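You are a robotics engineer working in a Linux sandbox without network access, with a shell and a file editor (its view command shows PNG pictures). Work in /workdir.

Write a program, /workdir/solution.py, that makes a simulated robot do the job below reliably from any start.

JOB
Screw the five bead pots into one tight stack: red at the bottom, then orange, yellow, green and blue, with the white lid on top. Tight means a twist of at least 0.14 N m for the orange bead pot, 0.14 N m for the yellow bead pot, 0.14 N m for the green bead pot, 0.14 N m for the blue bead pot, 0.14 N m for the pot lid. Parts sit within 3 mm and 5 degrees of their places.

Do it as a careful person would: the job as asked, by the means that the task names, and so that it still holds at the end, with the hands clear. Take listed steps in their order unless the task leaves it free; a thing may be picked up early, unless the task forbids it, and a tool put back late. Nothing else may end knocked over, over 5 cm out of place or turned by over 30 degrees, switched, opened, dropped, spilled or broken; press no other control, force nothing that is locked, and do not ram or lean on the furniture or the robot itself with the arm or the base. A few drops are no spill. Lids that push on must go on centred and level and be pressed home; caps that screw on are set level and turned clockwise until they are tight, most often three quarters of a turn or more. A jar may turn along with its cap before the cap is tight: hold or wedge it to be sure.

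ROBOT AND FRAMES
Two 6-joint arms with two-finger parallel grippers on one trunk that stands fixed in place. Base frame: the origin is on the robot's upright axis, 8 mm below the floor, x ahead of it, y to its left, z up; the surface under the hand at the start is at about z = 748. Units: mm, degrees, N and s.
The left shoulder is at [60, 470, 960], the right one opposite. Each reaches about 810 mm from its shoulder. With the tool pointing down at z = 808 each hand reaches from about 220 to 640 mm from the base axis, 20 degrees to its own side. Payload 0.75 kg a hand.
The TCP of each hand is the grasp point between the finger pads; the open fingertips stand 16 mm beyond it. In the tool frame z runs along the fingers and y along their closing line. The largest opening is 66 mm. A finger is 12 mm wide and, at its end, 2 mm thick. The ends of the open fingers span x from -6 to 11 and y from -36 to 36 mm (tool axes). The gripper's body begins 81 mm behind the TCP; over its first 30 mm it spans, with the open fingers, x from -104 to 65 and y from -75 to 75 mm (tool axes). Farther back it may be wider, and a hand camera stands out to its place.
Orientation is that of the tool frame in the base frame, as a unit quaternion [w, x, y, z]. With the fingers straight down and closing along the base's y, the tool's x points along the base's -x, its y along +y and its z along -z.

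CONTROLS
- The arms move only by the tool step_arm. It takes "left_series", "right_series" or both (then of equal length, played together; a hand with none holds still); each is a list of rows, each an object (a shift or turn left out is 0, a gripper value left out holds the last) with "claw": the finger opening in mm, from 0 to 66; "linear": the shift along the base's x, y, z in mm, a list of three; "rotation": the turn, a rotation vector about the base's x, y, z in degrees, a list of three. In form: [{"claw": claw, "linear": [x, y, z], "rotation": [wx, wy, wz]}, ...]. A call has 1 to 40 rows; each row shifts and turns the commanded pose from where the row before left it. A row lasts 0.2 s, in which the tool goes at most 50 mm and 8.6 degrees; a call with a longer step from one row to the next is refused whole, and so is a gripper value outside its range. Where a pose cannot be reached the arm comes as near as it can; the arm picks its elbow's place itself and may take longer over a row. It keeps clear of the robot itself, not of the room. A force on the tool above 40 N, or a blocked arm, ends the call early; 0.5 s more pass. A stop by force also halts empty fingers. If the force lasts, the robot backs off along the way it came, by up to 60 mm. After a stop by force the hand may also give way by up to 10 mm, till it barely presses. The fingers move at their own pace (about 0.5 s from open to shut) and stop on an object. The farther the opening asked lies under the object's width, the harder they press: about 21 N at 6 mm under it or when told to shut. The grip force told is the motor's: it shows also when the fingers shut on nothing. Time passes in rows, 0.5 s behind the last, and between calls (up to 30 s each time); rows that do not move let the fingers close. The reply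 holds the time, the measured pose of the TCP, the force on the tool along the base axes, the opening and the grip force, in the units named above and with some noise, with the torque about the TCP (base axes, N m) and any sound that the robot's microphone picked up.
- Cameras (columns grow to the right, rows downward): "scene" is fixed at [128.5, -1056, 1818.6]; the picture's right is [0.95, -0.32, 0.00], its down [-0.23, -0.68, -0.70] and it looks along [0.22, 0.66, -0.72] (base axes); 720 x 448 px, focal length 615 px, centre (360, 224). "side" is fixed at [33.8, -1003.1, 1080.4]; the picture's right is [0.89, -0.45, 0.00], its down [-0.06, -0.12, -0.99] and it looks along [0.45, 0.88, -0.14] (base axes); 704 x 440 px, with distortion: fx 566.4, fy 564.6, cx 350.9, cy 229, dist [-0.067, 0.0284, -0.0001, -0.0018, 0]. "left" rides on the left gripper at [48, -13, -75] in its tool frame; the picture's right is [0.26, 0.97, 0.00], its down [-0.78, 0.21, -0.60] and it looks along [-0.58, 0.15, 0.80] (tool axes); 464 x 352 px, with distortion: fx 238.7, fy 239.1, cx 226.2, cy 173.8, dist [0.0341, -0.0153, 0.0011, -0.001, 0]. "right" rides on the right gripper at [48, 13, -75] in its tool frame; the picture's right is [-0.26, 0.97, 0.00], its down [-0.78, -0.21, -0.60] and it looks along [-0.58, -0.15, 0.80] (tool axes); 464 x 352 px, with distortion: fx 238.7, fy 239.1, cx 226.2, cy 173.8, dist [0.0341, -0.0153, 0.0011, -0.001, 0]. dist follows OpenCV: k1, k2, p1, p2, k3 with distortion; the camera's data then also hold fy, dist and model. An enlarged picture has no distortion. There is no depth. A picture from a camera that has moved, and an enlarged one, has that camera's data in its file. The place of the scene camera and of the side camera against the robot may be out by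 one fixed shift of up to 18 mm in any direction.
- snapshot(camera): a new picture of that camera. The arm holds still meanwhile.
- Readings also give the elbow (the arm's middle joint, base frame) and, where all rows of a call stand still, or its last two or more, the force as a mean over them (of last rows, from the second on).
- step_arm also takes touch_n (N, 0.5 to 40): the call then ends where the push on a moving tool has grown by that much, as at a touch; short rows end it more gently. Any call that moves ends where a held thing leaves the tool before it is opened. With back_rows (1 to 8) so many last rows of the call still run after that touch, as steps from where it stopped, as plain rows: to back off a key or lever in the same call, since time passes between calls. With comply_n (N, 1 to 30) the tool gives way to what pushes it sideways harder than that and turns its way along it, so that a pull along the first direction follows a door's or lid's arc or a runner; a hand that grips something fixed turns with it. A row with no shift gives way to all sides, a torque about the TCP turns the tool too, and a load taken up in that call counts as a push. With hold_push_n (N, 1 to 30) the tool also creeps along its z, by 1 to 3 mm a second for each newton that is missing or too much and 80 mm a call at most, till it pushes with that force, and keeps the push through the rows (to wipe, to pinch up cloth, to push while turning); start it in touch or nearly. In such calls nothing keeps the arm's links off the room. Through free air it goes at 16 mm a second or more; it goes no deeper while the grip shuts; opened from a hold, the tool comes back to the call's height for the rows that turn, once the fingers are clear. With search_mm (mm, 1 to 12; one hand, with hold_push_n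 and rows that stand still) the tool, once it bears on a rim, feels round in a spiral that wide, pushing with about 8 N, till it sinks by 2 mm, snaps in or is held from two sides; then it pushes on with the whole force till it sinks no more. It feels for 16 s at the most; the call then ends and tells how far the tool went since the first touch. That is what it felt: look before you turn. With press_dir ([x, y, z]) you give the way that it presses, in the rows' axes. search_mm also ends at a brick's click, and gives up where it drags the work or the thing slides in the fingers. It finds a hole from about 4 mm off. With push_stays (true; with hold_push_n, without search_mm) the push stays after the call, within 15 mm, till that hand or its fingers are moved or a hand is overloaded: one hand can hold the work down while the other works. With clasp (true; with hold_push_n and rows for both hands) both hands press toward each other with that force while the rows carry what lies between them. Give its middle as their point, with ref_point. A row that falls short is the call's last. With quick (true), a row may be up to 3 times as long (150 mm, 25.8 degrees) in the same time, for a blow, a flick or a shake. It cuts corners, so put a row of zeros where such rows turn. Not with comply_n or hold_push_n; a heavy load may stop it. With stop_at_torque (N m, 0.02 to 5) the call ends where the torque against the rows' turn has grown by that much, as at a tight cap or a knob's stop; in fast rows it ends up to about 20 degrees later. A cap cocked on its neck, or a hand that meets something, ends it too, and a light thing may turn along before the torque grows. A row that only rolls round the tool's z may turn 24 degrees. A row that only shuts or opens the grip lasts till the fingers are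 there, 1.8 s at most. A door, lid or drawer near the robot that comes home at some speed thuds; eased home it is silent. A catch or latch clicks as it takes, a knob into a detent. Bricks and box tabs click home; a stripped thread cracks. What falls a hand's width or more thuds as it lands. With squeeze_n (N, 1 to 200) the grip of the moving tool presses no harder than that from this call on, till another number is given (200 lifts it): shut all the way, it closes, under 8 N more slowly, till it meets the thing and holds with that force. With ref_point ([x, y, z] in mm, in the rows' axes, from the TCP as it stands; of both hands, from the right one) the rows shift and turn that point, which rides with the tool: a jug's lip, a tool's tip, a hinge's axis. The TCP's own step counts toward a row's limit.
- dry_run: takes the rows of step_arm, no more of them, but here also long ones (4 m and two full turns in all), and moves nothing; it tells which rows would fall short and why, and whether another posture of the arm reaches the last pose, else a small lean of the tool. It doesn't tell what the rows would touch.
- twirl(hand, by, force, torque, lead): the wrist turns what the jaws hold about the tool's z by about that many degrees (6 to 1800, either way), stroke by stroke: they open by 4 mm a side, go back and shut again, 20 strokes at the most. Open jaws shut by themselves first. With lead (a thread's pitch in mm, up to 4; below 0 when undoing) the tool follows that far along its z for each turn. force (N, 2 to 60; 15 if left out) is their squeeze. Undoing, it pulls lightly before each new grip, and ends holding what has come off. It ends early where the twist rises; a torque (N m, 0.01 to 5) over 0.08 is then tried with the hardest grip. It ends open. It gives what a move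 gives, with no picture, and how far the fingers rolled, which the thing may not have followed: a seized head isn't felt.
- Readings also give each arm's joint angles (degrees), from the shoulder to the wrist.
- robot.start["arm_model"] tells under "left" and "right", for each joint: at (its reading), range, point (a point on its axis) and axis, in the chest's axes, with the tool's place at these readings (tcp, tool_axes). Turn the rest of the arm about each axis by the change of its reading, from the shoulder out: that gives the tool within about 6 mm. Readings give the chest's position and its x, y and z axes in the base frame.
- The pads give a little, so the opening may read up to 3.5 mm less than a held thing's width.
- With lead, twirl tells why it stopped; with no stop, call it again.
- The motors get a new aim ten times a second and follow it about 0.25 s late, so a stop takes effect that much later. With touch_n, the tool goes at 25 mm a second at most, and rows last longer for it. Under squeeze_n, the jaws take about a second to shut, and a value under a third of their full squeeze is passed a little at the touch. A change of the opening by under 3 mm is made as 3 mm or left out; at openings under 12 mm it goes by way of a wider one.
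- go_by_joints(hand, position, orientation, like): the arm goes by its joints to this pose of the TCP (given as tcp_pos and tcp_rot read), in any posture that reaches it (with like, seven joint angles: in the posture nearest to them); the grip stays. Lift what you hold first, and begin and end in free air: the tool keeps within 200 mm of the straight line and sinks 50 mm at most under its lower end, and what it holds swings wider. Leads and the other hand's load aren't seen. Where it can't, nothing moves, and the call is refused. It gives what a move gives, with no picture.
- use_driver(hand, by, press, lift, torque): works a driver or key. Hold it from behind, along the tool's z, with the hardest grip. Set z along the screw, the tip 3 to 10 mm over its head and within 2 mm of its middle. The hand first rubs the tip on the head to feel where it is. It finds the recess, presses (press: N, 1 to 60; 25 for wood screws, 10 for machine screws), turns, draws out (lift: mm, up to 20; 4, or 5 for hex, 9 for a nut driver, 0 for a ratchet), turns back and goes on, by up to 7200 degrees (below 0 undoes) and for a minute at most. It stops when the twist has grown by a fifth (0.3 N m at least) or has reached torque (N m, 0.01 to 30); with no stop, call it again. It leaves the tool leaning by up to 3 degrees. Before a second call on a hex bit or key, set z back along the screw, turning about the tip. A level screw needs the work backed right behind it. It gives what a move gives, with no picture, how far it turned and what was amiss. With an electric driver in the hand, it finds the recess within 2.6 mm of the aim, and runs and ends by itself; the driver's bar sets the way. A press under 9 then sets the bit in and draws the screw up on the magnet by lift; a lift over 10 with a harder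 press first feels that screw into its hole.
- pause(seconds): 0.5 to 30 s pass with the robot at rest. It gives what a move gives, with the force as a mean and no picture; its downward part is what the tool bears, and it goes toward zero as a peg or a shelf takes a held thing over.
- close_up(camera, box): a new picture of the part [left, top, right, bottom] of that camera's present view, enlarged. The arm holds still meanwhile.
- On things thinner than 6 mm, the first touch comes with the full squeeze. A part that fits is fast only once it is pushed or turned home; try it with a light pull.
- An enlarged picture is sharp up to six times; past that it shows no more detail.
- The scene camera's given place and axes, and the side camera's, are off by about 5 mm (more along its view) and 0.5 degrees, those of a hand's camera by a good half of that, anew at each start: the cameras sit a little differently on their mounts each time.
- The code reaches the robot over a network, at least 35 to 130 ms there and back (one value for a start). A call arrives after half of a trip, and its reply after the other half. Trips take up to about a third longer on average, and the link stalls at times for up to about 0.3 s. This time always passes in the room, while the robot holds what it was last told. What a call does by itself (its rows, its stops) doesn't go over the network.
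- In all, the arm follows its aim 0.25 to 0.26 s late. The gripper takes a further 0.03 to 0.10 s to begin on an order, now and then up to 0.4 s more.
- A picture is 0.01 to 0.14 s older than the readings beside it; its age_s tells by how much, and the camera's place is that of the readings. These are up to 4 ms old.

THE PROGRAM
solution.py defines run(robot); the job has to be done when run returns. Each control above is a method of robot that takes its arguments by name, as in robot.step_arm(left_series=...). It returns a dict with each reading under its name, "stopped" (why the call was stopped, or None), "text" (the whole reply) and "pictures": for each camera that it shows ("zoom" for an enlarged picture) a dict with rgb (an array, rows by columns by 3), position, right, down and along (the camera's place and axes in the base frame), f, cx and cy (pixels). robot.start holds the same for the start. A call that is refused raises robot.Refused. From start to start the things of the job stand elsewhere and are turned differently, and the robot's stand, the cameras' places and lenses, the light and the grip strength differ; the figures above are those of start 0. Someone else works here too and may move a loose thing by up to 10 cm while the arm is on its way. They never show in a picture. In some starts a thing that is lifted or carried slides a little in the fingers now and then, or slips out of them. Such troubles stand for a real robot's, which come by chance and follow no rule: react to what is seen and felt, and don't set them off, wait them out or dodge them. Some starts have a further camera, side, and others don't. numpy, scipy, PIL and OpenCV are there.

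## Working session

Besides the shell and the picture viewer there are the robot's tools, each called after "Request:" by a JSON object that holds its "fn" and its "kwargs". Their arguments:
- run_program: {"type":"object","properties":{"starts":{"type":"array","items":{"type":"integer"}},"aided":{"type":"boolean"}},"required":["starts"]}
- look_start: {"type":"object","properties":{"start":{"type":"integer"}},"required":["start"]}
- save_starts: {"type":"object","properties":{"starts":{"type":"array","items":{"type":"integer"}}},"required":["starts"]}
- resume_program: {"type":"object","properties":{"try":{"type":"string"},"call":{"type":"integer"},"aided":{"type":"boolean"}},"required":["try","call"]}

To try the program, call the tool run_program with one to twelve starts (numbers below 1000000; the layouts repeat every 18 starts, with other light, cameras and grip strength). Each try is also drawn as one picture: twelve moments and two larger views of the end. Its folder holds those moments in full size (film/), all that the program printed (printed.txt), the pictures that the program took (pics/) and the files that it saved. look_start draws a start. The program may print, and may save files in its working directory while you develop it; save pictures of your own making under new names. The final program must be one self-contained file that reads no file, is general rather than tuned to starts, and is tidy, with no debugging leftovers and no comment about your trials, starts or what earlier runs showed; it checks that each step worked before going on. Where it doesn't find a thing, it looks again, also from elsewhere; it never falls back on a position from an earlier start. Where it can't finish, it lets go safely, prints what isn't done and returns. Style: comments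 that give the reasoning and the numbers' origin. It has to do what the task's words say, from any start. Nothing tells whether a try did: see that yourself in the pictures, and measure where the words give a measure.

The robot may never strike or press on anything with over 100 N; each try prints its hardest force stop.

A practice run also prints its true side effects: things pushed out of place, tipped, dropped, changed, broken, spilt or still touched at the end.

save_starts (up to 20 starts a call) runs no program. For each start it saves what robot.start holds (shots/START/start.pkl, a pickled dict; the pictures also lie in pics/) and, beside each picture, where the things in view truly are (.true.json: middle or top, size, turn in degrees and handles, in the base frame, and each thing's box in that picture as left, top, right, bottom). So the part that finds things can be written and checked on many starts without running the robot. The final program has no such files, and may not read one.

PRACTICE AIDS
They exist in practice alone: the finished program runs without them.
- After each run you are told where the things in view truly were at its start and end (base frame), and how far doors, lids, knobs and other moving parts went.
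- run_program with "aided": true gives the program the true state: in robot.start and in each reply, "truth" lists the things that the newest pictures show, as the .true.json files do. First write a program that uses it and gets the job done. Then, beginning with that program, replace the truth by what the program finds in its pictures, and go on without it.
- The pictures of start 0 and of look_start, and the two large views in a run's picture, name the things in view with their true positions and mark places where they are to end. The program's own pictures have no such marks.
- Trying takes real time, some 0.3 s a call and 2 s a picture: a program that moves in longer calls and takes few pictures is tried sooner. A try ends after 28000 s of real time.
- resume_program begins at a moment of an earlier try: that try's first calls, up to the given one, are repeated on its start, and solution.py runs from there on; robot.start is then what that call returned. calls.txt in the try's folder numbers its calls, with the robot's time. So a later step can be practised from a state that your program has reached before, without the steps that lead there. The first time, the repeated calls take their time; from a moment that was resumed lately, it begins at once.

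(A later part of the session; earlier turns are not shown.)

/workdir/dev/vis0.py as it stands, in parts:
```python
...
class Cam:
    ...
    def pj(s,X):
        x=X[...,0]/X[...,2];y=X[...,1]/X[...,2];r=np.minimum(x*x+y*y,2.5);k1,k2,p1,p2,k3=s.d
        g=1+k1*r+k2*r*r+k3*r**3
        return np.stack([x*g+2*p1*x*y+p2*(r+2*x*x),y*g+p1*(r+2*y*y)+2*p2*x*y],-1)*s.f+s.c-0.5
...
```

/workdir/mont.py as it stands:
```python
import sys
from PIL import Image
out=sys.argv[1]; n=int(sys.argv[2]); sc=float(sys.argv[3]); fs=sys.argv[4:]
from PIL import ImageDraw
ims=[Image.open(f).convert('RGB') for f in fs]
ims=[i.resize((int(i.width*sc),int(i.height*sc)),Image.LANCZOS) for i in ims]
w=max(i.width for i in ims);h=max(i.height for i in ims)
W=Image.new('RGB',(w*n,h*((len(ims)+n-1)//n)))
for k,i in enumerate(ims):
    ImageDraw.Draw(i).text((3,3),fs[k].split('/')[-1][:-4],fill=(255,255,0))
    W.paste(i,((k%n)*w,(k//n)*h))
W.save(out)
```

View /workdir/m.png

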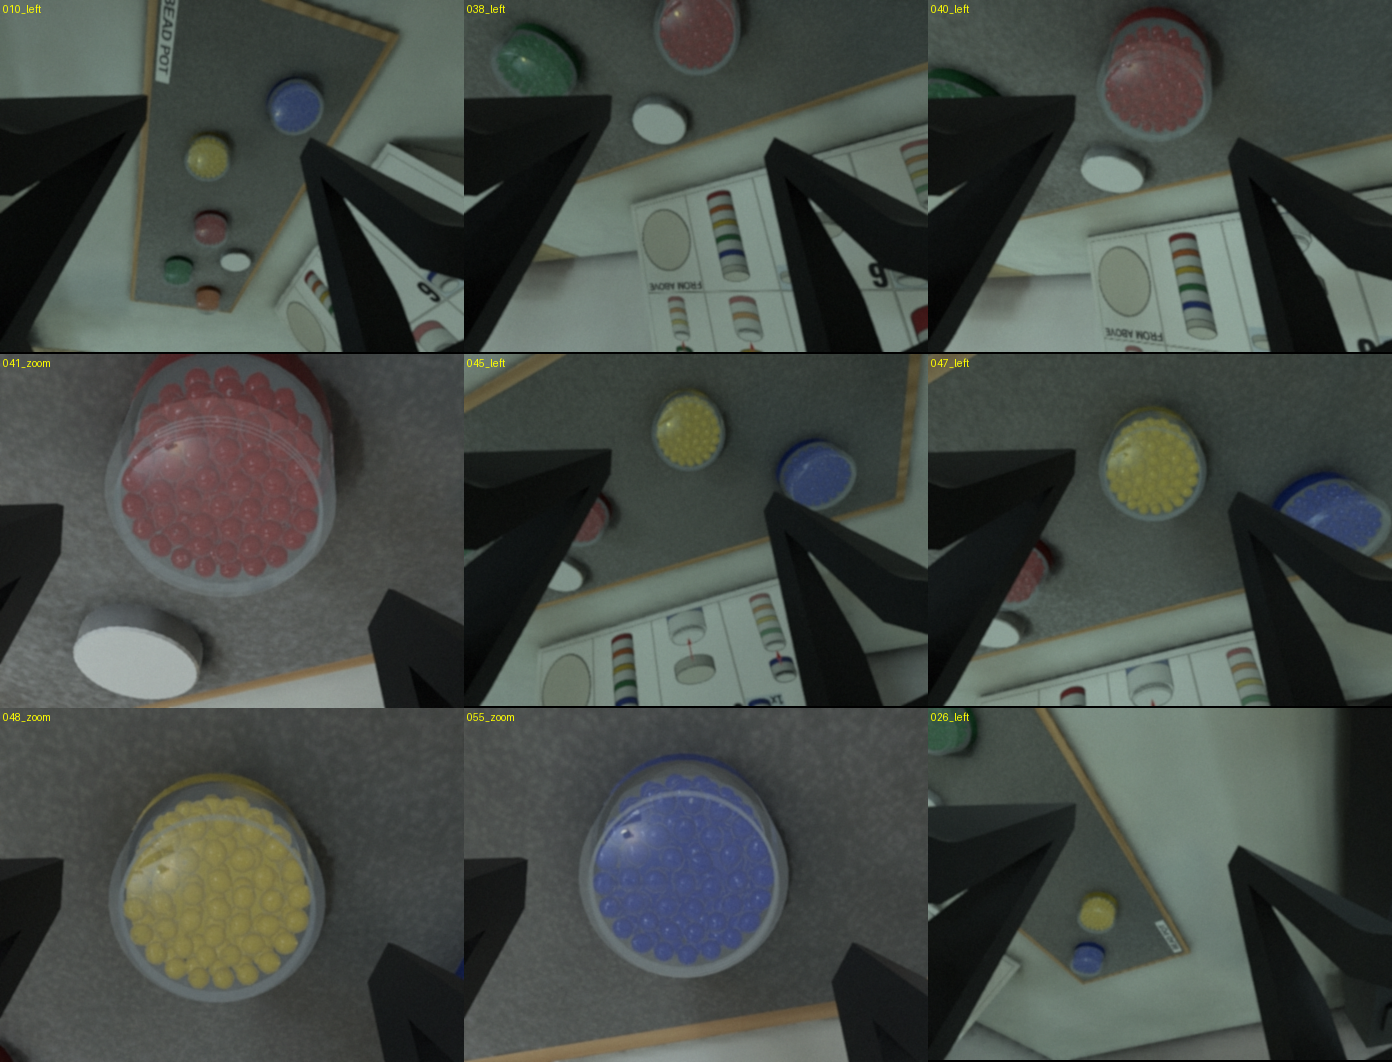

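```bash
cd /workdir && P=runs/005_start7/pics; python3 mont.py m.png 3 1 $P/139_right.png $P/147_zoom.png $P/152_zoom.png $P/161_zoom.png $P/105_zoom.png $P/110_zoom.png; python3 - <<'E'
import pickle
L=pickle.load(open('/workdir/runs/005_start7/log.pkl','rb'))
print(L[-1][2]['text']); print(L[-1][2].keys()); print([t for t in L[-1][2]['truth'] if 'orange' in t['name'] or 'board' in t['name']])
E
```

```text
t: 157.2
left_tcp_pos: [340.6, 299.8, 900.5]
left_tcp_rot: [0.001, -0.004, 1.0, -0.003]
left_ft_force: [1.9, -1.8, -1.0]
left_moment: [0.03, -0.01, 0.0]
left_gripper_width: 65.7
left_gripper_force: 0.0
left_joint angles: [31.1, 2.4, 0.0, 119.2, 0.3, 58.3, 31.4]
left_elbow: [122.1, 433.0, 1257.0]
right_tcp_pos: [336.9, -6.0, 818.3]
right_tcp_rot: [0.002, 0.943, 0.332, 0.001]
right_ft_force: [0.1, 0.2, -2.5]
right_moment: [-0.01, -0.01, -0.03]
right_gripper_width: 48.8
right_gripper_force: 26.8
right_joint angles: [59.2, 46.7, 0.0, 63.7, -0.2, 69.7, -159.6]
right_elbow: [193.1, -247.0, 1122.1]
right joints allow a turn about the tool's z of: [330.0, -10.0]
chest position: [-0.1, 0.0, 960.0]
chest axes: [[1.0, 0.0, 0.0], [0.0, 1.0, 0.0], [0.0, 0.0, 1.0]]
dict_keys(['stopped', 'text', 't', 'left_tcp_pos', 'left_tcp_rot', 'left_ft_force', 'left_moment', 'left_gripper_width', 'left_gripper_force', 'left_joint angles', 'left_elbow', 'right_tcp_pos', 'right_tcp_rot', 'right_ft_force', 'right_moment', 'right_gripper_width', 'right_gripper_force', 'right_joint angles', 'right_elbow', "right joints allow a turn about the tool's z of", 'chest position', 'chest axes', 'truth', 'pictures'])
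[{'name': 'orange bead pot', 'centre': [338.0, -9.0, 813.0], 'size': [50.0, 50.0, 34.0], 'yaw': 105.0, 'tilt': 4, 'foot_top_z': [794.0, 831.0]}, {'name': 'bead pot board', 'centre': [504.0, 18.0, 743.0], 'size': [560.0, 220.0, 8.0], 'yaw': -85.0, 'tilt': 0, 'foot_top_z': [739.0, 747.0]}]
```

View /workdir/m.png

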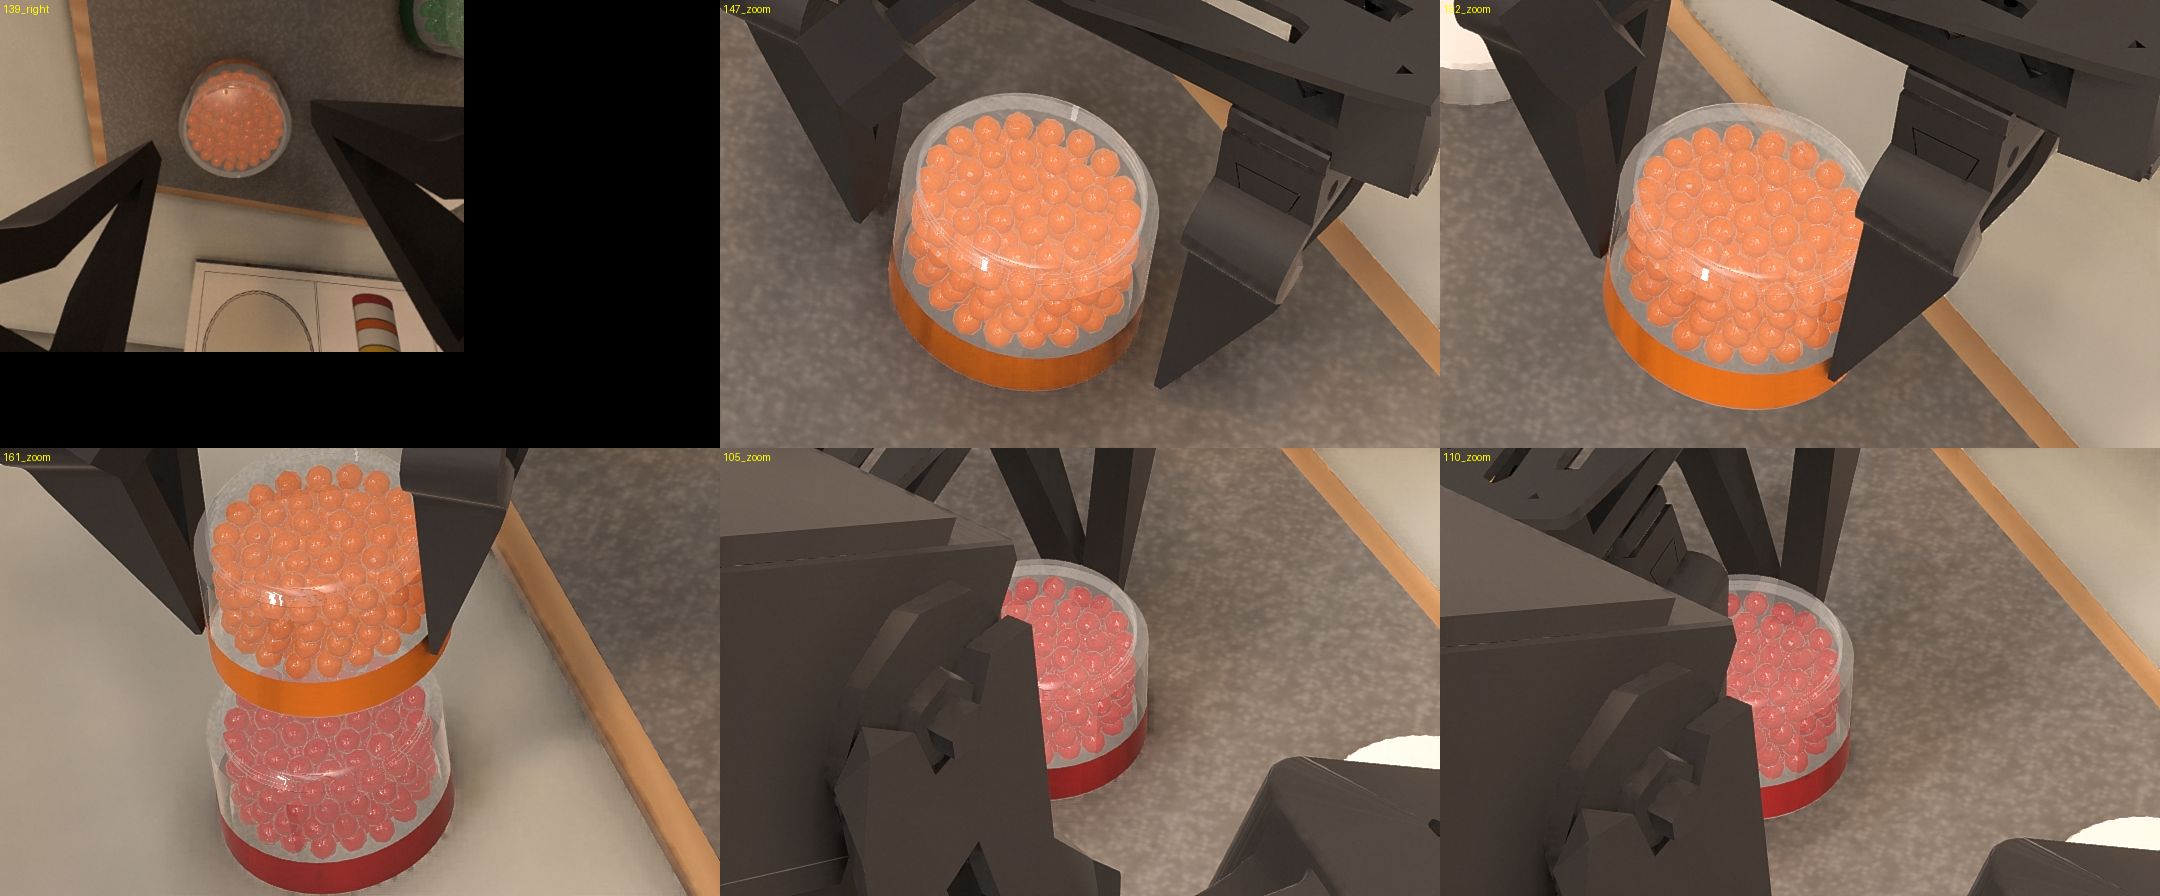

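```bash
mkdir -p /workdir/src && cd /workdir
cat > src/10_head.py <<'E'
"""Screw five bead pots and their lid into one tight stack."""
import cv2
import numpy as np
from scipy.ndimage import gaussian_filter1d, uniform_filter1d
from scipy.optimize import differential_evolution, least_squares, minimize
from scipy.spatial.transform import Rotation

X, Y, Z = np.eye(3)
TOOL_DOWN = np.diag([-1.0, 1.0, -1.0])

# The kit's measures (mm).
POTS = ("red", "orange", "yellow", "green", "blue")
PARTS = POTS + ("lid",)
RADIUS = 25.0
POT_HEIGHT, LID_HEIGHT = 34.0, 12.0
BAND_HEIGHT = 10.0
STOREY = 29.5
FELT_HALF = np.array([102.0, 272.0])
RIM_WIDTH = BOARD_HEIGHT = 8.0


class Trouble(Exception):
    """A step did not work out."""


def turn(axis, degrees):
    """Matrix of a turn about a unit axis."""
    return Rotation.from_rotvec(np.multiply(axis, degrees), degrees=True).as_matrix()


def flat_distance(a, b):
    return float(np.hypot(a[0] - b[0], a[1] - b[1]))

E
cat > src/20_arm.py <<'E'

class Link:
    """The robot's controls, keeping the newest readings."""

    def __init__(self, robot):
        self.robot = robot
        self.now = dict(robot.start)

    def call(self, control, **arguments):
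        reply = getattr(self.robot, control)(**arguments)
        self.now.update(reply)
        return reply


class Chain:
    """An arm's kinematics as its motors tell them: base frame, six angles in degrees."""

    USED = [0, 1, 3, 4, 5, 6]  # the third of the seven listed joints is fixed

    def __init__(self, start, hand):
        model = start["arm_model"][hand]
        chest, axes = np.array(start["chest position"]), np.array(start["chest axes"])
        self.at = np.array(model["at"])[self.USED]
        self.limits = np.array(model["range"])[self.USED]
        self.points = chest + np.array(model["point"])[self.USED] @ axes
        self.axes = np.array(model["axis"])[self.USED] @ axes
        self.axes /= np.linalg.norm(self.axes, axis=1, keepdims=True)
        self.tcp = chest + np.array(model["tcp"]) @ axes
        self.tool = Rotation.from_matrix((np.array(model["tool_axes"]) @ axes).T).as_matrix()

    def forward(self, q):
        """Position and axes of the tool, and the Jacobian (per radian)."""
        rotation, shift = np.eye(3), np.zeros(3)
        axes, points = [], []
        for axis, point, step in zip(self.axes, self.points, turn(self.axes, (q - self.at)[:, None])):
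            axes.append(rotation @ axis)
            points.append(rotation @ point + shift)
            shift = shift + rotation @ (point - step @ point)
            rotation = rotation @ step
        position = rotation @ self.tcp + shift
        jacobian = np.hstack([np.cross(axes, position - np.array(points)), axes]).T
        return position, rotation @ self.tool, jacobian

    def inverse(self, position, axes, q):
        """Angles near q that give this pose, and how far they miss it (mm)."""
        weight = np.array([1, 1, 1, 200, 200, 200])  # a radian counts as the hand's length
        for _ in range(60):
            p, r, jacobian = self.forward(q)
            miss = np.r_[position - p, Rotation.from_matrix(axes @ r.T).as_rotvec()] * weight
            if np.linalg.norm(miss) < 1e-3:
                break
            j = jacobian * weight[:, None]
            step = np.linalg.solve(j.T @ j + 4 * np.eye(6), j.T @ miss)
            q = q + np.degrees(step) * min(1, 0.3 / np.abs(step).max())
        return q, np.linalg.norm(miss)


class Errors:
    """What separates an arm's readings from the truth, and where it finds the board."""

    # Expected sizes: offsets of the five joints after the waist (deg; the waist's merges with the
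    # board's place), bending of shoulder and elbow under weight (deg), shift (mm) and turn (deg)
    # of the camera on its mount; then the board's x, y, z and yaw, which are all but free.
    SPREAD = np.array([1, 1, 3, 3, 3, 1.5, 1.5, 3, 3, 3, 0.3, 0.3, 0.3, 1e4, 1e4, 1e4, 1e3])

    def __init__(self, values):
        self.values = values
        self.mount_shift, self.mount_turn = values[7:10], turn(values[10:13], 1)
        self.board, self.board_axes = values[13:16], turn(Z, values[16])

    def offsets(self, q):
        """True angles less read ones. The levers are counted from a middling posture."""
        upper, fore = np.sin(np.radians([q[1], q[1] + q[2]]))
        offsets = np.r_[0, self.values[:5]]
        offsets[1:3] += self.values[5:7] * [upper + 0.7 * fore - 1.2, fore - 0.9]
        return offsets

    def to_board(self, position):
        return (position - self.board) @ self.board_axes

    def to_base(self, position):
        return self.board + self.board_axes @ position

    def tool_pose(self, chain, q):
        """The tool's true position and axes in the board frame."""
        position, axes, _ = chain.forward(q + self.offsets(q))
        return self.to_board(position), self.board_axes.T @ axes


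class Arm:
    """Moves one arm by its true pose in the board frame.

    A stance is (x, y, z, twist, lean): the TCP, the hand's clockwise turn seen from above (0 with
    its camera toward the shoulder) and how far the fingers lean away from the camera's side. The
    fingers always close along a level line.
    """

    FRICTION = np.array([0.33, 0.85, 0.5, 0.25, 0.3, 0.45])  # a joint stops this short (deg)
    STIFFNESS = np.array([43, 265, 227, 10.4, 37.1, 10.4])  # of the joints (N m per radian)
    CLOSE_ENOUGH = np.array([0.04, 0.04, 0.06, 0.12, 0.12, 0.3])  # each about 0.4 mm at the TCP

    def __init__(self, link, hand):
        self.link, self.hand = link, hand
        self.side = 1 if hand == "left" else -1
        self.chain = Chain(link.robot.start, hand)
        self.roll_sign = np.sign(self.chain.axes[5] @ self.chain.tool[:, 2])
        self.errors = Errors(np.zeros(len(Errors.SPREAD)))
        self.aim = None  # the joint angles last commanded
        self.stance = None

    def read(self, name):
        return np.array(self.link.now[f"{self.hand}_{name}"], float)

    def angles(self):
        """The joint angles, refined by the TCP's reading, which is told more finely."""
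        axes = Rotation.from_quat(self.read("tcp_rot"), scalar_first=True).as_matrix()
        return self.chain.inverse(self.read("tcp_pos"), axes, self.read("joint angles")[Chain.USED])[0]

    def pose(self):
        return self.errors.tool_pose(self.chain, self.angles())

    def shoulder(self):
        return self.errors.to_board(self.chain.points[1])

    def axes_at(self, stance):
        out = stance[:2] - self.shoulder()[:2]
        heading = np.degrees(np.arctan2(out[1], out[0]))
        return turn(Z, heading - stance[3]) @ turn(Y, -stance[4]) @ TOOL_DOWN

    def solve(self, stance, elbow_bend=15):
        """The angles to be read in a stance, or None if it is out of reach."""
        position = self.errors.to_base(stance[:3])
        out = position - self.chain.points[1]
        waist = np.degrees(np.arctan2(out[1], out[0])) * self.chain.axes[0, 2]
        seed = np.array([waist, 35, 75, 0, 70 - stance[4], self.roll_sign * stance[3]])
        q, miss = self.chain.inverse(position, self.errors.board_axes @ self.axes_at(stance), seed)
        q = q - self.errors.offsets(q - self.errors.offsets(q))
        inside = np.all((q > self.chain.limits[:, 0] + 2) & (q < self.chain.limits[:, 1] - 2))
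        return q if miss < 0.1 and inside and q[2] > elbow_bend else None

    @staticmethod
    def sag(q):
        """What shoulder and elbow must be told in addition to bear the arm's weight (deg)."""
        return np.array([0, -0.5 - 1.25 * np.sin(np.radians(q[1])), -0.5, 0, 0, 0])

    def jump(self, q):
        """Go to these angles by go_by_joints, the one control that sets the aim absolutely."""
        self.aim = q + self.sag(q)
        position, axes, _ = self.chain.forward(self.aim)
        self.link.call("go_by_joints", hand=self.hand, position=position.tolist(),
                       orientation=Rotation.from_matrix(axes).as_quat(scalar_first=True).tolist(),
                       like=np.insert(self.aim, 2, 0).tolist())

    def drive(self, aims, **options):
        """Command a series of joint angles, one a row."""
        poses = [self.chain.forward(q)[:2] for q in [self.aim, *aims]]
        rows = [{"linear": (p1 - p0).tolist(),
                 "rotation": Rotation.from_matrix(r1 @ r0.T).as_rotvec(degrees=True).tolist()}
                for (p0, r0), (p1, r1) in zip(poses, poses[1:])]
        self.aim = aims[-1]
        for first in range(0, len(rows), 40):
            reply = self.link.call("step_arm", **{f"{self.hand}_series": rows[first:first + 40]}, **options)
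            if reply["stopped"] or "out of reach" in reply["text"]:
                self.jump(self.angles())
                raise Trouble(f"the {self.hand} arm was stopped ({reply['stopped'] or 'out of reach'})")

    def move(self, position, twist=None, lean=None, step=25.0):
        """Go straight to a stance, `step` mm a row, leading each joint by its friction."""
        goal = np.r_[position, self.stance[3] if twist is None else twist,
                     self.stance[4] if lean is None else lean]
        way = goal - self.stance
        # 8 degrees a row at most, of which the waist's swing takes up to one for every 4 mm.
        length = np.linalg.norm(way[:3])
        count = int(max(2, length / step, (np.hypot(*way[3:]) + length / 4) / 8)) + 1
        path = [self.solve(self.stance + way * part) for part in np.linspace(0, 1, count + 1)[1:]]
        if any(q is None for q in path):
            raise Trouble(f"the {self.hand} hand cannot reach {np.round(goal)}")
        last = self.angles()
        lead = self.aim - last - self.sag(last)
        aims = []
        for q in path:
            moves = np.abs(q - last) > self.CLOSE_ENOUGH
            lead = np.where(moves, np.sign(q - last) * self.FRICTION, lead)
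            last = np.where(moves, q, last)
            aims.append(last + self.sag(last) + lead)
        self.stance = goal
        self.drive(aims)

    def grip(self, opening):
        self.link.call("step_arm", **{f"{self.hand}_series": [{"claw": opening}]})

    def look(self, box=None):
        """A picture of the hand's camera, or an enlarged part of it."""
        if box is None:
            picture = self.link.call("snapshot", camera=self.hand)["pictures"][self.hand]
        else:
            picture = self.link.call("close_up", camera=self.hand, box=box)["pictures"]["zoom"]
        return View(picture, self.chain, self.angles(), self.errors)

E
cat > src/30_view.py <<'E'

class View:
    """A hand camera's picture together with the camera's true place in the board frame."""

    def __init__(self, picture, chain, q, errors):
        self.rgb = np.asarray(picture["rgb"], np.float32)
        self.size = np.array(self.rgb.shape[1::-1])
        self.focal = np.array([picture["f"], picture.get("fy", picture["f"])])
        self.centre = np.array([picture["cx"], picture["cy"]]) - 0.5  # to pixel middles
        self.distortion = picture.get("dist", np.zeros(5))
        self.chain, self.q = chain, q
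        tcp, tool, _ = chain.forward(q)
        axes = Rotation.from_matrix(np.transpose([picture[k] for k in ("right", "down", "along")]))
        self.mount = (np.array(picture["position"]) - tcp) @ tool, tool.T @ axes.as_matrix()
        self.place(errors)

    def place(self, errors):
        self.tcp, self.tool = errors.tool_pose(self.chain, self.q)
        self.position = self.tcp + self.tool @ (self.mount[0] + errors.mount_shift)
        self.axes = self.tool @ errors.mount_turn @ self.mount[1]

    def lens(self, points):
        """Pixels of points given in the camera's own axes."""
        depth = np.maximum(points[..., 2], 1)
        x, y = points[..., 0] / depth, points[..., 1] / depth
        k1, k2, p1, p2, k3 = self.distortion
        r2 = np.minimum(x * x + y * y, 2.5)  # the polynomial holds only within the picture
        gain = 1 + r2 * (k1 + r2 * (k2 + r2 * k3))
        return self.centre + self.focal * np.stack([x * gain + 2 * p1 * x * y + p2 * (r2 + 2 * x * x),
                                                    y * gain + 2 * p2 * x * y + p1 * (r2 + 2 * y * y)], -1)

    def project(self, points):
        return self.lens((points - self.position) @ self.axes)

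    def shows(self, pixels):
        return np.all((pixels > 2) & (pixels < self.size - 3), axis=-1)


def sample(image, pixels):
    """An image's values at an array of pixels with two or more leading axes."""
    grid = pixels.reshape(-1, pixels.shape[-2], 2).astype(np.float32)
    values = cv2.remap(image, grid, None, cv2.INTER_LINEAR, borderMode=cv2.BORDER_REPLICATE)
    return values.reshape(pixels.shape[:-1] + image.shape[2:])

E
cat > src/40_calib.py <<'E'

def felt_outline():
    """Points every 8 mm along the felt's edge, and their outward normals."""
    points, normals = [], []
    for across, along in ((X, Y), (Y, X)):
        half = FELT_HALF @ along[:2] - 10
        for normal in (across, -across):
            for t in np.arange(-half, half + 1, 8):
                points.append(normal * (FELT_HALF @ across[:2]) + along * t)
                normals.append(normal)
    return np.array(points), np.array(normals)


OUTLINE, OUTWARD = felt_outline()


def spot_board(view):
    """Find the wooden rim in an uncalibrated view: a function from board points to pixels."""
    light = np.log(cv2.GaussianBlur(view.rgb, (0, 0), 1) + 10)
    warmth = cv2.morphologyEx(light[..., 0] - light[..., 2], cv2.MORPH_TOPHAT, np.ones((15, 15)))
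    distance = cv2.distanceTransform(np.uint8(warmth < 0.2), cv2.DIST_L2, 3)
    rim = OUTLINE[::2] + OUTWARD[::2] * RIM_WIDTH / 2

    def pixels(points, trials):
        in_base = points @ turn(Z, -trials[:, 3:4]) + trials[:, None, :3]
        camera = turn(trials[:, 4:] @ [X, Y], 1) @ view.axes
        return view.lens((in_base - view.position) @ camera)

    def misfit(trials):
        at = pixels(rim, trials.T)
        return np.where(view.shows(at), np.sqrt(np.minimum(sample(distance, at), 25)), 5).mean(1)

    # The board's x, y, z and yaw: anywhere ahead within both arms' reach. Then the camera's tilt.
    bounds = [(400, 640), (-130, 130), (715, 785), (-20, 20), (-8, 8), (-8, 8)]
    best = min((differential_evolution(misfit, bounds, popsize=30, maxiter=150, seed=seed, polish=False,
                                       vectorized=True, updating="deferred") for seed in range(3)),
               key=lambda result: result.fun)
    return lambda points: pixels(points.reshape(-1, 3), best.x[None]).reshape(points.shape[:-1] + (2,))


def rim_edges(view, project, reach):
    """Where felt meets wood, within `reach` mm of where `project` expects it.

    Gives the numbers of the outline's points that were found, their pixels and the edge's normals.
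    """
    steps = np.arange(-reach - 14, reach + 22, 0.5)
    pixels = project(OUTLINE[:, None] + OUTWARD[:, None] * steps[:, None])
    profiles = sample(cv2.GaussianBlur(view.rgb, (0, 0), 0.7), pixels)
    light = uniform_filter1d(np.log(profiles + 6), 9, axis=1)
    red, warmth = light[..., 0], light[..., 0] - light[..., 2]
    at = np.flatnonzero(np.abs(steps) <= reach)
    inner, felt, wood, table = at - 18, at - 9, at + 8, at + 36  # in half millimetres
    # Wood is warmer than felt and table, and brighter than felt, though less so than a finger's edge.
    rise = red[:, wood] - red[:, felt]
    likely = (view.shows(pixels[:, inner]) & view.shows(pixels[:, table]) & (rise > 0.12) & (rise < 1)
              & (np.abs(red[:, felt] - red[:, inner]) < 0.3) & (red[:, table] > red[:, felt] - 0.3))
    score = likely * np.minimum(warmth[:, wood] - warmth[:, felt], 1.5 * (warmth[:, wood] - warmth[:, table]))
    found = np.flatnonzero(score.max(1) > 0.2)
    slope = gaussian_filter1d(profiles[..., 0], 1.5, axis=1, order=1)
    offsets = []
    for n in found:
        first = at[score[n].argmax()] - 6
        peak = first + slope[n, first:first + 12].argmax()
        a, b, c = slope[n, peak - 1:peak + 2]
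        offsets.append(steps[peak] + np.clip(0.25 * (a - c) / min(a - 2 * b + c, -1e-6), -0.5, 0.5))
    points = OUTLINE[found] + OUTWARD[found] * np.reshape(offsets, (-1, 1))
    along = project(points + np.cross(OUTWARD[found], Z)) - project(points)
    return found, project(points), along[:, ::-1] * [-1, 1] / np.linalg.norm(along, axis=1, keepdims=True)


def fit_errors(views, edges, errors):
    """The errors that best explain the rim in all views, and each edge point's miss in pixels."""
    def misses(values):
        trial = Errors(values)
        for view in views:
            view.place(trial)
        return np.concatenate([((view.project(OUTLINE[found]) - pixels) * normals).sum(1)
                               for view, (found, pixels, normals) in zip(views, edges)])

    values = least_squares(lambda v: np.r_[misses(v), v / Errors.SPREAD], errors.values,
                           loss="soft_l1", f_scale=0.5, x_scale="jac", max_nfev=40).x
    return Errors(values), np.abs(misses(values))

E
cat > dev/off.py <<'E'
import glob,pickle,time,sys
for f in sorted(glob.glob('/workdir/src/*.py')): exec(compile(open(f).read(),f,'exec'))
np.set_printoptions(precision=2,suppress=True,linewidth=200)
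def qof(ch,last,h):
    return ch.inverse(np.array(last[h+'_tcp_pos']),Rotation.from_quat(last[h+'_tcp_rot'],scalar_first=True).as_matrix(),np.array(last[h+'_joint angles'])[Chain.USED])[0]
def tile(ims,n,name='m.png',sc=1):
    ims=[cv2.resize(np.uint8(i),None,fx=sc,fy=sc,interpolation=cv2.INTER_AREA) for i in ims]
    H=max(i.shape[0] for i in ims);W=max(i.shape[1] for i in ims)
    o=np.zeros((H*((len(ims)+n-1)//n),W*n,3),np.uint8)
    for k,i in enumerate(ims):
        if i.ndim==2: i=i[...,None]
        o[k//n*H:k//n*H+i.shape[0],k%n*W:k%n*W+i.shape[1]]=i
    cv2.imwrite('/workdir/'+name,o[...,::-1])
def dots(im,uv,c=(255,0,255)):
    for u in uv.reshape(-1,2):
        x,y=int(round(u[0])),int(round(u[1]))
        if 0<=x<im.shape[1] and 0<=y<im.shape[0]: im[y,x]=c
    return im
E
cat > dev/b1.py <<'E'
exec(open('/workdir/dev/off.py').read())
HE={(0,'left'):(-3.5,-.7,4.3),(0,'right'):(-2.7,-1.8,-.3),(1,'left'):(4.4,-1,-.9),(1,'right'):(-4.7,-1.6,3.4),(5,'left'):(-.4,-2.2,.5),(5,'right'):(.1,3.8,1.8),(9,'left'):(4.1,-3.9,.2),(9,'right'):(-2.9,.6,1.2),(10,'left'):(-.5,.1,2.5),(10,'right'):(1.2,-.3,-1),(16,'left'):(3,1.2,.1),(16,'right'):(-.6,.1,2.5)}
OUT={}
for s in (0,1,5,9,10,16):
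    L=pickle.load(open(f'/workdir/runs/012_start{s}/log.pkl','rb'))
    for h in ('left','right'):
        ch=Chain(L[0][2],h);E=Errors(np.zeros(17));t0=time.time()
        S=[(r['pictures'][h],qof(ch,l,h)) for n,kw,r,l in L if n=='snapshot' and kw['camera']==h]
        V=[];ED=[]
        for k in (2,1,3,4,12,0,7):
            v=View(S[k][0],ch,S[k][1],E);V.append(v)
            if len(V)==1:
                ED.append(rim_edges(v,spot_board(v),8)); E=Errors(np.r_[np.zeros(13),520,0,750,0])
            else: ED.append(rim_edges(v,v.project,20))
            E,m=fit_errors(V,ED,E)
        ED=[rim_edges(v,v.project,4) for v in V];E,m=fit_errors(V,ED,E)
        print(s,h[0],[len(e[0]) for e in ED],'%.2f %.2f'%(np.median(m),(m>1).mean()),E.values[:7],E.mount_shift-HE[s,h],E.values[13:],'%.1fs'%(time.time()-t0))
        OUT[s,h]=E.values
pickle.dump(OUT,open('/workdir/dev/cal.pkl','wb'))
E
python3 dev/b1.py; python3 dev/a9.py | tail -12
```

```text
0 l [118, 81, 56, 57, 68, 84, 102] 0.20 0.01 [0.11 0.24 0.59 0.44 0.37 0.28 0.42] [ 0.53 -1.48  2.16] [509.09  15.92 749.56  -0.07] 1.3s
0 r [130, 71, 55, 44, 76, 86, 107] 0.16 0.01 [ 0.24 -0.06 -2.74  0.3   0.88  0.15  0.05] [0.14 0.86 2.04] [519.32   7.04 753.29  -1.1 ] 1.0s
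1 l [113, 83, 64, 63, 87, 93, 110] 0.12 0.01 [-0.   -0.05  1.3   0.58 -1.26  0.1   0.11] [-0.07 -0.2  -0.39] [504.38  20.85 749.6    1.75] 1.1s
1 r [132, 81, 53, 52, 78, 86, 110] 0.15 0.01 [ 0.46  0.07 -2.7   1.   -2.37  0.01  0.33] [0.36 1.12 1.85] [511.66  15.55 744.18   1.13] 1.2s
5 l [144, 85, 45, 51, 82, 71, 115] 0.15 0.02 [ 0.08 -0.26 -2.85  2.99  3.68 -0.01  0.12] [-0.7   1.13  0.13] [534.97 -12.9  743.55  -0.02] 1.2s
5 r [112, 103, 70, 51, 86, 96, 98] 0.19 0.03 [ 0.32 -1.09 -1.03 -0.64 -1.37 -0.32 -0.38] [ 0.63 -0.9  -2.33] [545.24 -24.65 747.67  -1.21] 1.1s
9 l [124, 86, 63, 62, 85, 82, 99] 0.15 0.00 [-0.8   0.42  2.25  0.32 -0.37  0.2  -0.22] [-0.35  0.61 -1.4 ] [493.34  -0.99 747.17  -6.09] 1.1s
9 r [121, 54, 63, 48, 71, 89, 98] 0.19 0.01 [ 0.17  0.35 -3.18 -2.98  0.16  0.11  0.39] [-0.21  1.9   0.99] [515.58  -3.34 739.91  -6.41] 1.3s
10 l [75, 25, 8, 38, 57, 19, 59] 0.12 0.01 [ 0.08 -0.47 -1.64 -1.63 -2.65  0.31 -0.14] [-0.44 -0.88 -1.13] [ 533.29 -248.28  746.      2.25] 1.6s
10 r [136, 94, 50, 53, 91, 78, 115] 0.13 0.01 [-0.22  0.72  3.26  2.33  3.09  0.02  0.26] [-0.04  0.69 -1.46] [490.03  48.1  738.78   2.6 ] 1.1s
16 l [143, 90, 54, 55, 81, 78, 110] 0.14 0.01 [-0.47  0.82  2.76  0.74 -0.13  0.3  -0.67] [-0.53  0.18  0.48] [506.41 -26.16 749.94  -1.22] 1.1s
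16 r [111, 90, 66, 46, 78, 94, 104] 0.13 0.01 [-0.33  0.08  2.64 -0.01  2.18  0.14 -0.14] [ 0.05  0.27 -0.23] [512.94  -9.43 751.46   0.66] 1.1s
[[-3.53 -0.49  2.32 -0.03  0.21 -1.98]
 [-2.79 -1.5   0.34 -0.09  0.3   0.64]
 [ 4.87 -0.63 -2.34  0.47  0.37 -1.44]
 [-4.21 -1.31  3.82  0.49  0.29  0.42]
 [-1.45 -0.97  1.34 -1.05  1.23  0.84]
 [ 0.84  4.05  2.04  0.74  0.25  0.24]
 [ 4.29 -3.54 -0.68  0.19  0.36 -0.88]
 [-3.06  1.3   2.87 -0.16  0.7   1.67]
 [-0.72 -0.17  4.03 -0.22 -0.27  1.53]
 [ 1.05 -0.6  -2.15 -0.15 -0.3  -1.15]
 [ 2.63  1.76  0.37 -0.37  0.56  0.27]
 [-0.54  0.67  2.2   0.06  0.57 -0.3 ]]
```

```bash
cd /workdir && cat > dev/b2.py <<'E'
exec(open('/workdir/dev/off.py').read())
ims=[]
for s,h in ((10,'left'),(0,'left'),(9,'right')):
    L=pickle.load(open(f'/workdir/runs/012_start{s}/log.pkl','rb'))
    ch=Chain(L[0][2],h);E=Errors(np.zeros(17))
    S=[(r['pictures'][h],qof(ch,l,h)) for n,kw,r,l in L if n=='snapshot' and kw['camera']==h]
    v=View(S[2][0],ch,S[2][1],E);pj=spot_board(v)
    light = np.log(cv2.GaussianBlur(v.rgb, (0, 0), 1) + 10)
    w= cv2.morphologyEx(light[..., 0] - light[..., 2], cv2.MORPH_TOPHAT, np.ones((15, 15)))
    ims+=[dots(v.rgb.copy(),pj(OUTLINE)),np.clip(w*400,0,255)*(0.4+0.6*(w>.2))]
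tile(ims[::2]+ims[1::2],3)
E
python3 dev/b2.py
```

```text
(no output)
```

View /workdir/m.png

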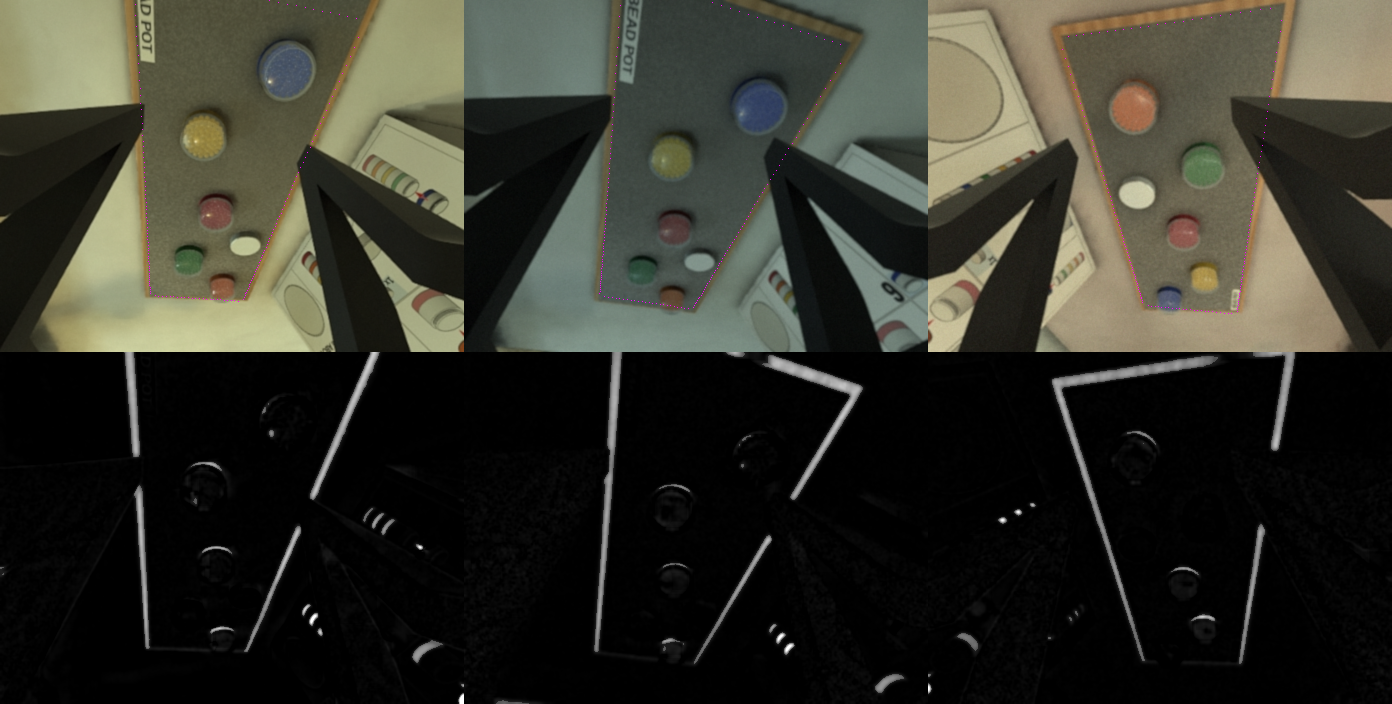

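```bash
cd /workdir && python3 - <<'E'
s=open('src/40_calib.py').read()
s=s.replace('''    return lambda points: pixels(points.reshape(-1, 3), best.x[None]).reshape(points.shape[:-1] + (2,))
''','''    return best.x[:4], lambda points: pixels(points.reshape(-1, 3), best.x[None]).reshape(*points.shape[:-1], 2)
''').replace("uncalibrated view: a function","uncalibrated view: the board's pose and a function")
s+='''
# A fingertip's outline as the hand's camera sees it (tool frame, y from the pad): upper edge, end
# and lower edge, each with its two ends and the direction that leads off the finger.
FINGER_EDGES = np.array([[[8.99, 2.8, 14], [11.28, 8.36, 2], [0.7, 0, 0.7]],
                         [[7.2, 0.03, 15.84], [0, -0.07, 15.61], [0, -1, 0]],
                         [[-2.08, 0.22, 13], [-6.74, 1.53, 0], [0, -1, 0]]])


def camera_shift(view, opening):
    """The camera's shift on its mount, from where it sees the black fingertips, and the fit's quality."""
    part = np.linspace(0, 1, 12)[:, None]
    points = np.concatenate([a + (b - a) * part for a, b, _ in FINGER_EDGES]) + Y * opening / 2
    across = 0.5 * np.repeat(FINGER_EDGES[:, 2], len(part), axis=0)
    points, across = (np.concatenate([v, v * [1, -1, 1]]) @ view.tool.T for v in (points, across))
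    shift, contrast = match(view, np.log(view.rgb.mean(2) + 40), view.tcp + points, across, 8 * view.tool.T)
    return -shift @ view.tool, np.mean(contrast > 0.1)

'''
open('src/40_calib.py','w').write(s)
s=open('src/30_view.py').read()
s+='''
def match(view, image, points, across, reach):
    """Shift an outline until it lies on an image's edges.

    The image is to be higher at points + across than at points - across. The rows of `reach` span
    the shifts to try. Gives the best shift, and the contrast that each point has there.
    """
    image = cv2.GaussianBlur(image, (0, 0), 0.8)
    grid = np.stack(np.meshgrid(*[np.linspace(-1, 1, 13)] * len(reach)), -1).reshape(-1, len(reach)) @ reach
    spacing = np.linalg.norm(reach[0]) / 6
    length = np.linalg.norm(across, axis=1, keepdims=True)
    shift = np.zeros(3)
    while True:
        at = view.project(points + (shift + grid)[:, None])
        side = view.project(points + shift + across * np.maximum(1, spacing / length)) - view.project(points + shift)
        contrasts = np.array([sample(image, at + k * side) - sample(image, at - k * side) for k in (0.3, 0.6, 1)])
        # asinh lets many fair edges outweigh a few very strong ones.
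        best = np.arcsinh(contrasts / 0.15).sum((0, 2)).argmax()
        shift = shift + grid[best]
        if spacing < 0.1:
            return shift, contrasts[-1, best]
        grid, spacing = grid / 3, spacing / 3

'''
open('src/30_view.py','w').write(s)
E
cat > dev/b1.py <<'E'
exec(open('/workdir/dev/off.py').read())
T=np.array([[-3.53,-0.49,2.32],[-2.79,-1.5,0.34],[4.87,-0.63,-2.34],[-4.21,-1.31,3.82],[-1.45,-0.97,1.34],[0.84,4.05,2.04],[4.29,-3.54,-0.68],[-3.06,1.3,2.87],[-0.72,-0.17,4.03],[1.05,-0.6,-2.15],[2.63,1.76,0.37],[-0.54,0.67,2.2]])
OUT={};i=0
LAY={'red':(0,0),'orange':(40,-200),'yellow':(-30,120),'green':(-30,-120),'blue':(40,200),'lid':(60,-75)}
for s in (0,1,5,9,10,16):
    L=pickle.load(open(f'/workdir/runs/012_start{s}/log.pkl','rb'))
    for h in ('left','right'):
        ch=Chain(L[0][2],h);E=Errors(np.zeros(17));t0=time.time()
        Zs=[(r['pictures']['zoom'],qof(ch,l,h),l[h+'_gripper_width']) for n,kw,r,l in L if n=='close_up' and kw['camera']==h]
        p,q,w=Zs[4]; sh,qu=camera_shift(View(p,ch,q,E),w); print(s,h[0],'w',w,sh-T[i],qu,end=' '); i+=1
        S=[(r['pictures'][h],qof(ch,l,h)) for n,kw,r,l in L if n=='snapshot' and kw['camera']==h]
        V=[];ED=[]
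        for k in (2,1,3,4,12,0,7):
            v=View(S[k][0],ch,S[k][1],E);v.mount=(v.mount[0]+sh,v.mount[1]);v.place(E);V.append(v)
            if len(V)==1:
                b,pj=spot_board(v); ED.append(rim_edges(v,pj,8)); E=Errors(np.r_[np.zeros(13),b])
                Errors.SPREAD[7:10]=.3; Errors.SPREAD[13:]=1e6
            else: ED.append(rim_edges(v,v.project,20 if k!=1 else 40))
            E,m=fit_errors(V,ED,E)
            if (s,h,k)==(10,'left',2): E.values[14]=45;E=Errors(E.values)
        ED=[rim_edges(v,v.project,4) for v in V];E,m=fit_errors(V,ED,E)
        print('%.2f %.2f'%(np.median(m),(m>1).mean()),E.values[:13],E.values[13:].round(1))
        val=E.values.copy();val[7:10]+=sh
        OUT[s,h]=val
        v=V[0];lg=np.log(v.rgb+8)
        g=np.stack(np.meshgrid(np.linspace(-1,1,15),np.linspace(-1,1,15),0),-1)[:,:,0]
        felt=np.median(sample(lg,v.project(g*[90,220,0])),(0,1));o=[]
        for n,l in LAY.items():
            c=np.median(sample(lg,v.project(g*12+[*l,25 if n!='lid' else 12])),(0,1))-felt
            a,b=c@[1,-.5,-.5],c@[0,.866,-.866]; o.append('%s h%4.0f s%.2f l%.2f'%(n[:3],np.degrees(np.arctan2(b,a)),np.hypot(a,b),c.mean()))
        print('    ',' | '.join(o))
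pickle.dump(OUT,open('/workdir/dev/cal.pkl','wb'))
E
python3 dev/b1.py > o.txt; grep -v red o.txt; grep red o.txt
```

```text
0 l w 49.0 [ 0.07 -0.    0.1 ] 1.0 0.24 0.01 [ 0.08 -0.08  0.6   0.65  0.31  0.32  1.25  0.12 -1.28  0.25 -0.1   0.12  0.11] [509.2  15.3 755.   -0.2]
0 r w 49.0 [ 0.27 -0.43 -0.19] 1.0 0.16 0.01 [ 0.25 -0.28 -2.73  0.52  0.96  0.16 -0.08 -0.01  0.5   0.05  0.14 -0.02 -0.17] [519.2   7.3 756.   -1. ]
1 l w 49.1 [0.76 0.04 0.07] 1.0 0.13 0.01 [ 0.14 -0.27  1.3   0.67 -1.06  0.04  0.66 -0.91 -0.13  0.04  0.04  0.22  0.29] [504.4  20.6 750.4   1.7]
1 r w 49.1 [ 0.21  0.03 -0.36] 1.0 0.16 0.01 [ 0.47 -0.19 -2.71  1.23 -2.26  0.01  0.67 -0.11  0.24  0.09  0.21  0.18 -0.24] [511.5  15.8 747.2   1.2]
5 l w 49.0 [ 0.46  0.08 -0.4 ] 1.0 0.15 0.02 [ 0.14 -0.27 -2.85  2.97  3.72 -0.05  0.1  -0.02 -0.05 -0.    0.01 -0.04  0.03] [535.  -12.8 742.8  -0. ]
5 r w 49.0 [-0.1   0.1  -0.26] 1.0 0.19 0.04 [ 0.25 -0.95 -1.03 -0.62 -1.43 -0.29 -1.09 -0.02 -0.48 -0.06 -0.05  0.07  0.16] [545.2 -25.1 745.5  -1.3]
9 l w 49.0 [ 0.01  0.08 -0.31] 1.0 0.15 0.00 [-0.69  0.33  2.25  0.35 -0.4   0.13 -0.09 -0.19  0.04 -0.01 -0.08 -0.14 -0.  ] [493.3  -1.  746.5  -6.1]
9 r w 49.0 [ 0.25 -0.02  0.09] 1.0 0.20 0.01 [ 0.2   0.35 -3.2  -3.01  0.34  0.07  0.59 -0.03  0.48  0.01 -0.08  0.05 -0.18] [515.8  -3.6 738.8  -6.4]
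10 l w 48.9 [-0.02 -0.03 -0.03] 1.0 0.14 0.01 [ 0.2  -0.46 -1.74 -1.66 -2.48  0.17 -0.5  -0.05 -0.06 -0.04  0.08 -0.07  0.07] [522.6  44.3 742.1   2.4]
10 r w 48.9 [0.09 0.06 0.08] 1.0 0.14 0.00 [-0.18  0.7   3.25  2.31  3.24 -0.02  0.3   0.04  0.36 -0.02  0.07  0.2  -0.13] [490.2  48.  738.    2.6]
16 l w 49.0 [-0.11  0.12  0.17] 1.0 0.15 0.01 [-0.42  0.76  2.75  0.77 -0.06  0.27 -0.59  0.01 -0.09  0.01 -0.23 -0.19  0.07] [506.5 -26.2 749.8  -1.2]
16 r w 49.0 [-0.05 -0.13  0.07] 0.9861111111111112 0.13 0.01 [-0.33  0.09  2.64 -0.02  2.16  0.13 -0.16 -0.01 -0.04  0.02 -0.24 -0.14  0.04] [512.9  -9.4 751.4   0.7]
     red h  -8 s0.33 l0.00 | ora h  18 s0.44 l0.07 | yel h  51 s0.46 l0.23 | gre h 158 s0.23 l-0.02 | blu h-129 s0.49 l0.01 | lid h-135 s0.03 l0.65
     red h  -4 s0.39 l0.01 | ora h  23 s0.55 l0.11 | yel h  51 s0.52 l0.21 | gre h 160 s0.28 l-0.02 | blu h-126 s0.50 l0.05 | lid h-137 s0.07 l0.58
     red h -24 s0.31 l-0.00 | ora h   5 s0.37 l0.05 | yel h  45 s0.36 l0.25 | gre h 155 s0.21 l-0.06 | blu h-131 s0.46 l0.00 | lid h-148 s0.04 l0.60
     red h -19 s0.38 l0.01 | ora h  12 s0.47 l0.18 | yel h  47 s0.46 l0.19 | gre h 152 s0.27 l-0.03 | blu h-131 s0.50 l-0.01 | lid h-144 s0.07 l0.57
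     red h  -9 s0.34 l0.08 | ora h  18 s0.45 l0.15 | yel h  53 s0.50 l0.28 | gre h 153 s0.28 l0.03 | blu h-131 s0.52 l0.08 | lid h-157 s0.06 l0.68
     red h  -7 s0.40 l0.11 | ora h  21 s0.52 l0.27 | yel h  53 s0.53 l0.30 | gre h 148 s0.31 l0.10 | blu h-131 s0.50 l0.10 | lid h-160 s0.08 l0.66
     red h -19 s0.32 l0.05 | ora h  10 s0.40 l0.10 | yel h  49 s0.43 l0.26 | gre h 153 s0.25 l-0.00 | blu h-134 s0.50 l0.05 | lid h-139 s0.06 l0.72
     red h -15 s0.34 l0.06 | ora h  13 s0.42 l0.15 | yel h  48 s0.41 l0.29 | gre h 150 s0.25 l0.02 | blu h-132 s0.43 l0.08 | lid h-146 s0.08 l0.65
     red h -25 s0.32 l0.02 | ora h   4 s0.35 l0.13 | yel h  50 s0.40 l0.23 | gre h 156 s0.27 l-0.04 | blu h-134 s0.54 l0.03 | lid h-153 s0.08 l0.69
     red h -19 s0.31 l0.03 | ora h  11 s0.39 l0.14 | yel h  49 s0.37 l0.23 | gre h 154 s0.25 l-0.02 | blu h-131 s0.46 l-0.00 | lid h-145 s0.09 l0.61
     red h -14 s0.30 l0.06 | ora h  13 s0.39 l0.12 | yel h  49 s0.39 l0.31 | gre h 151 s0.23 l0.00 | blu h-133 s0.43 l0.11 | lid h-158 s0.04 l0.63
     red h -15 s0.38 l0.11 | ora h  12 s0.47 l0.27 | yel h  49 s0.48 l0.30 | gre h 141 s0.29 l0.08 | blu h-134 s0.48 l0.07 | lid h-154 s0.09 l0.63
```

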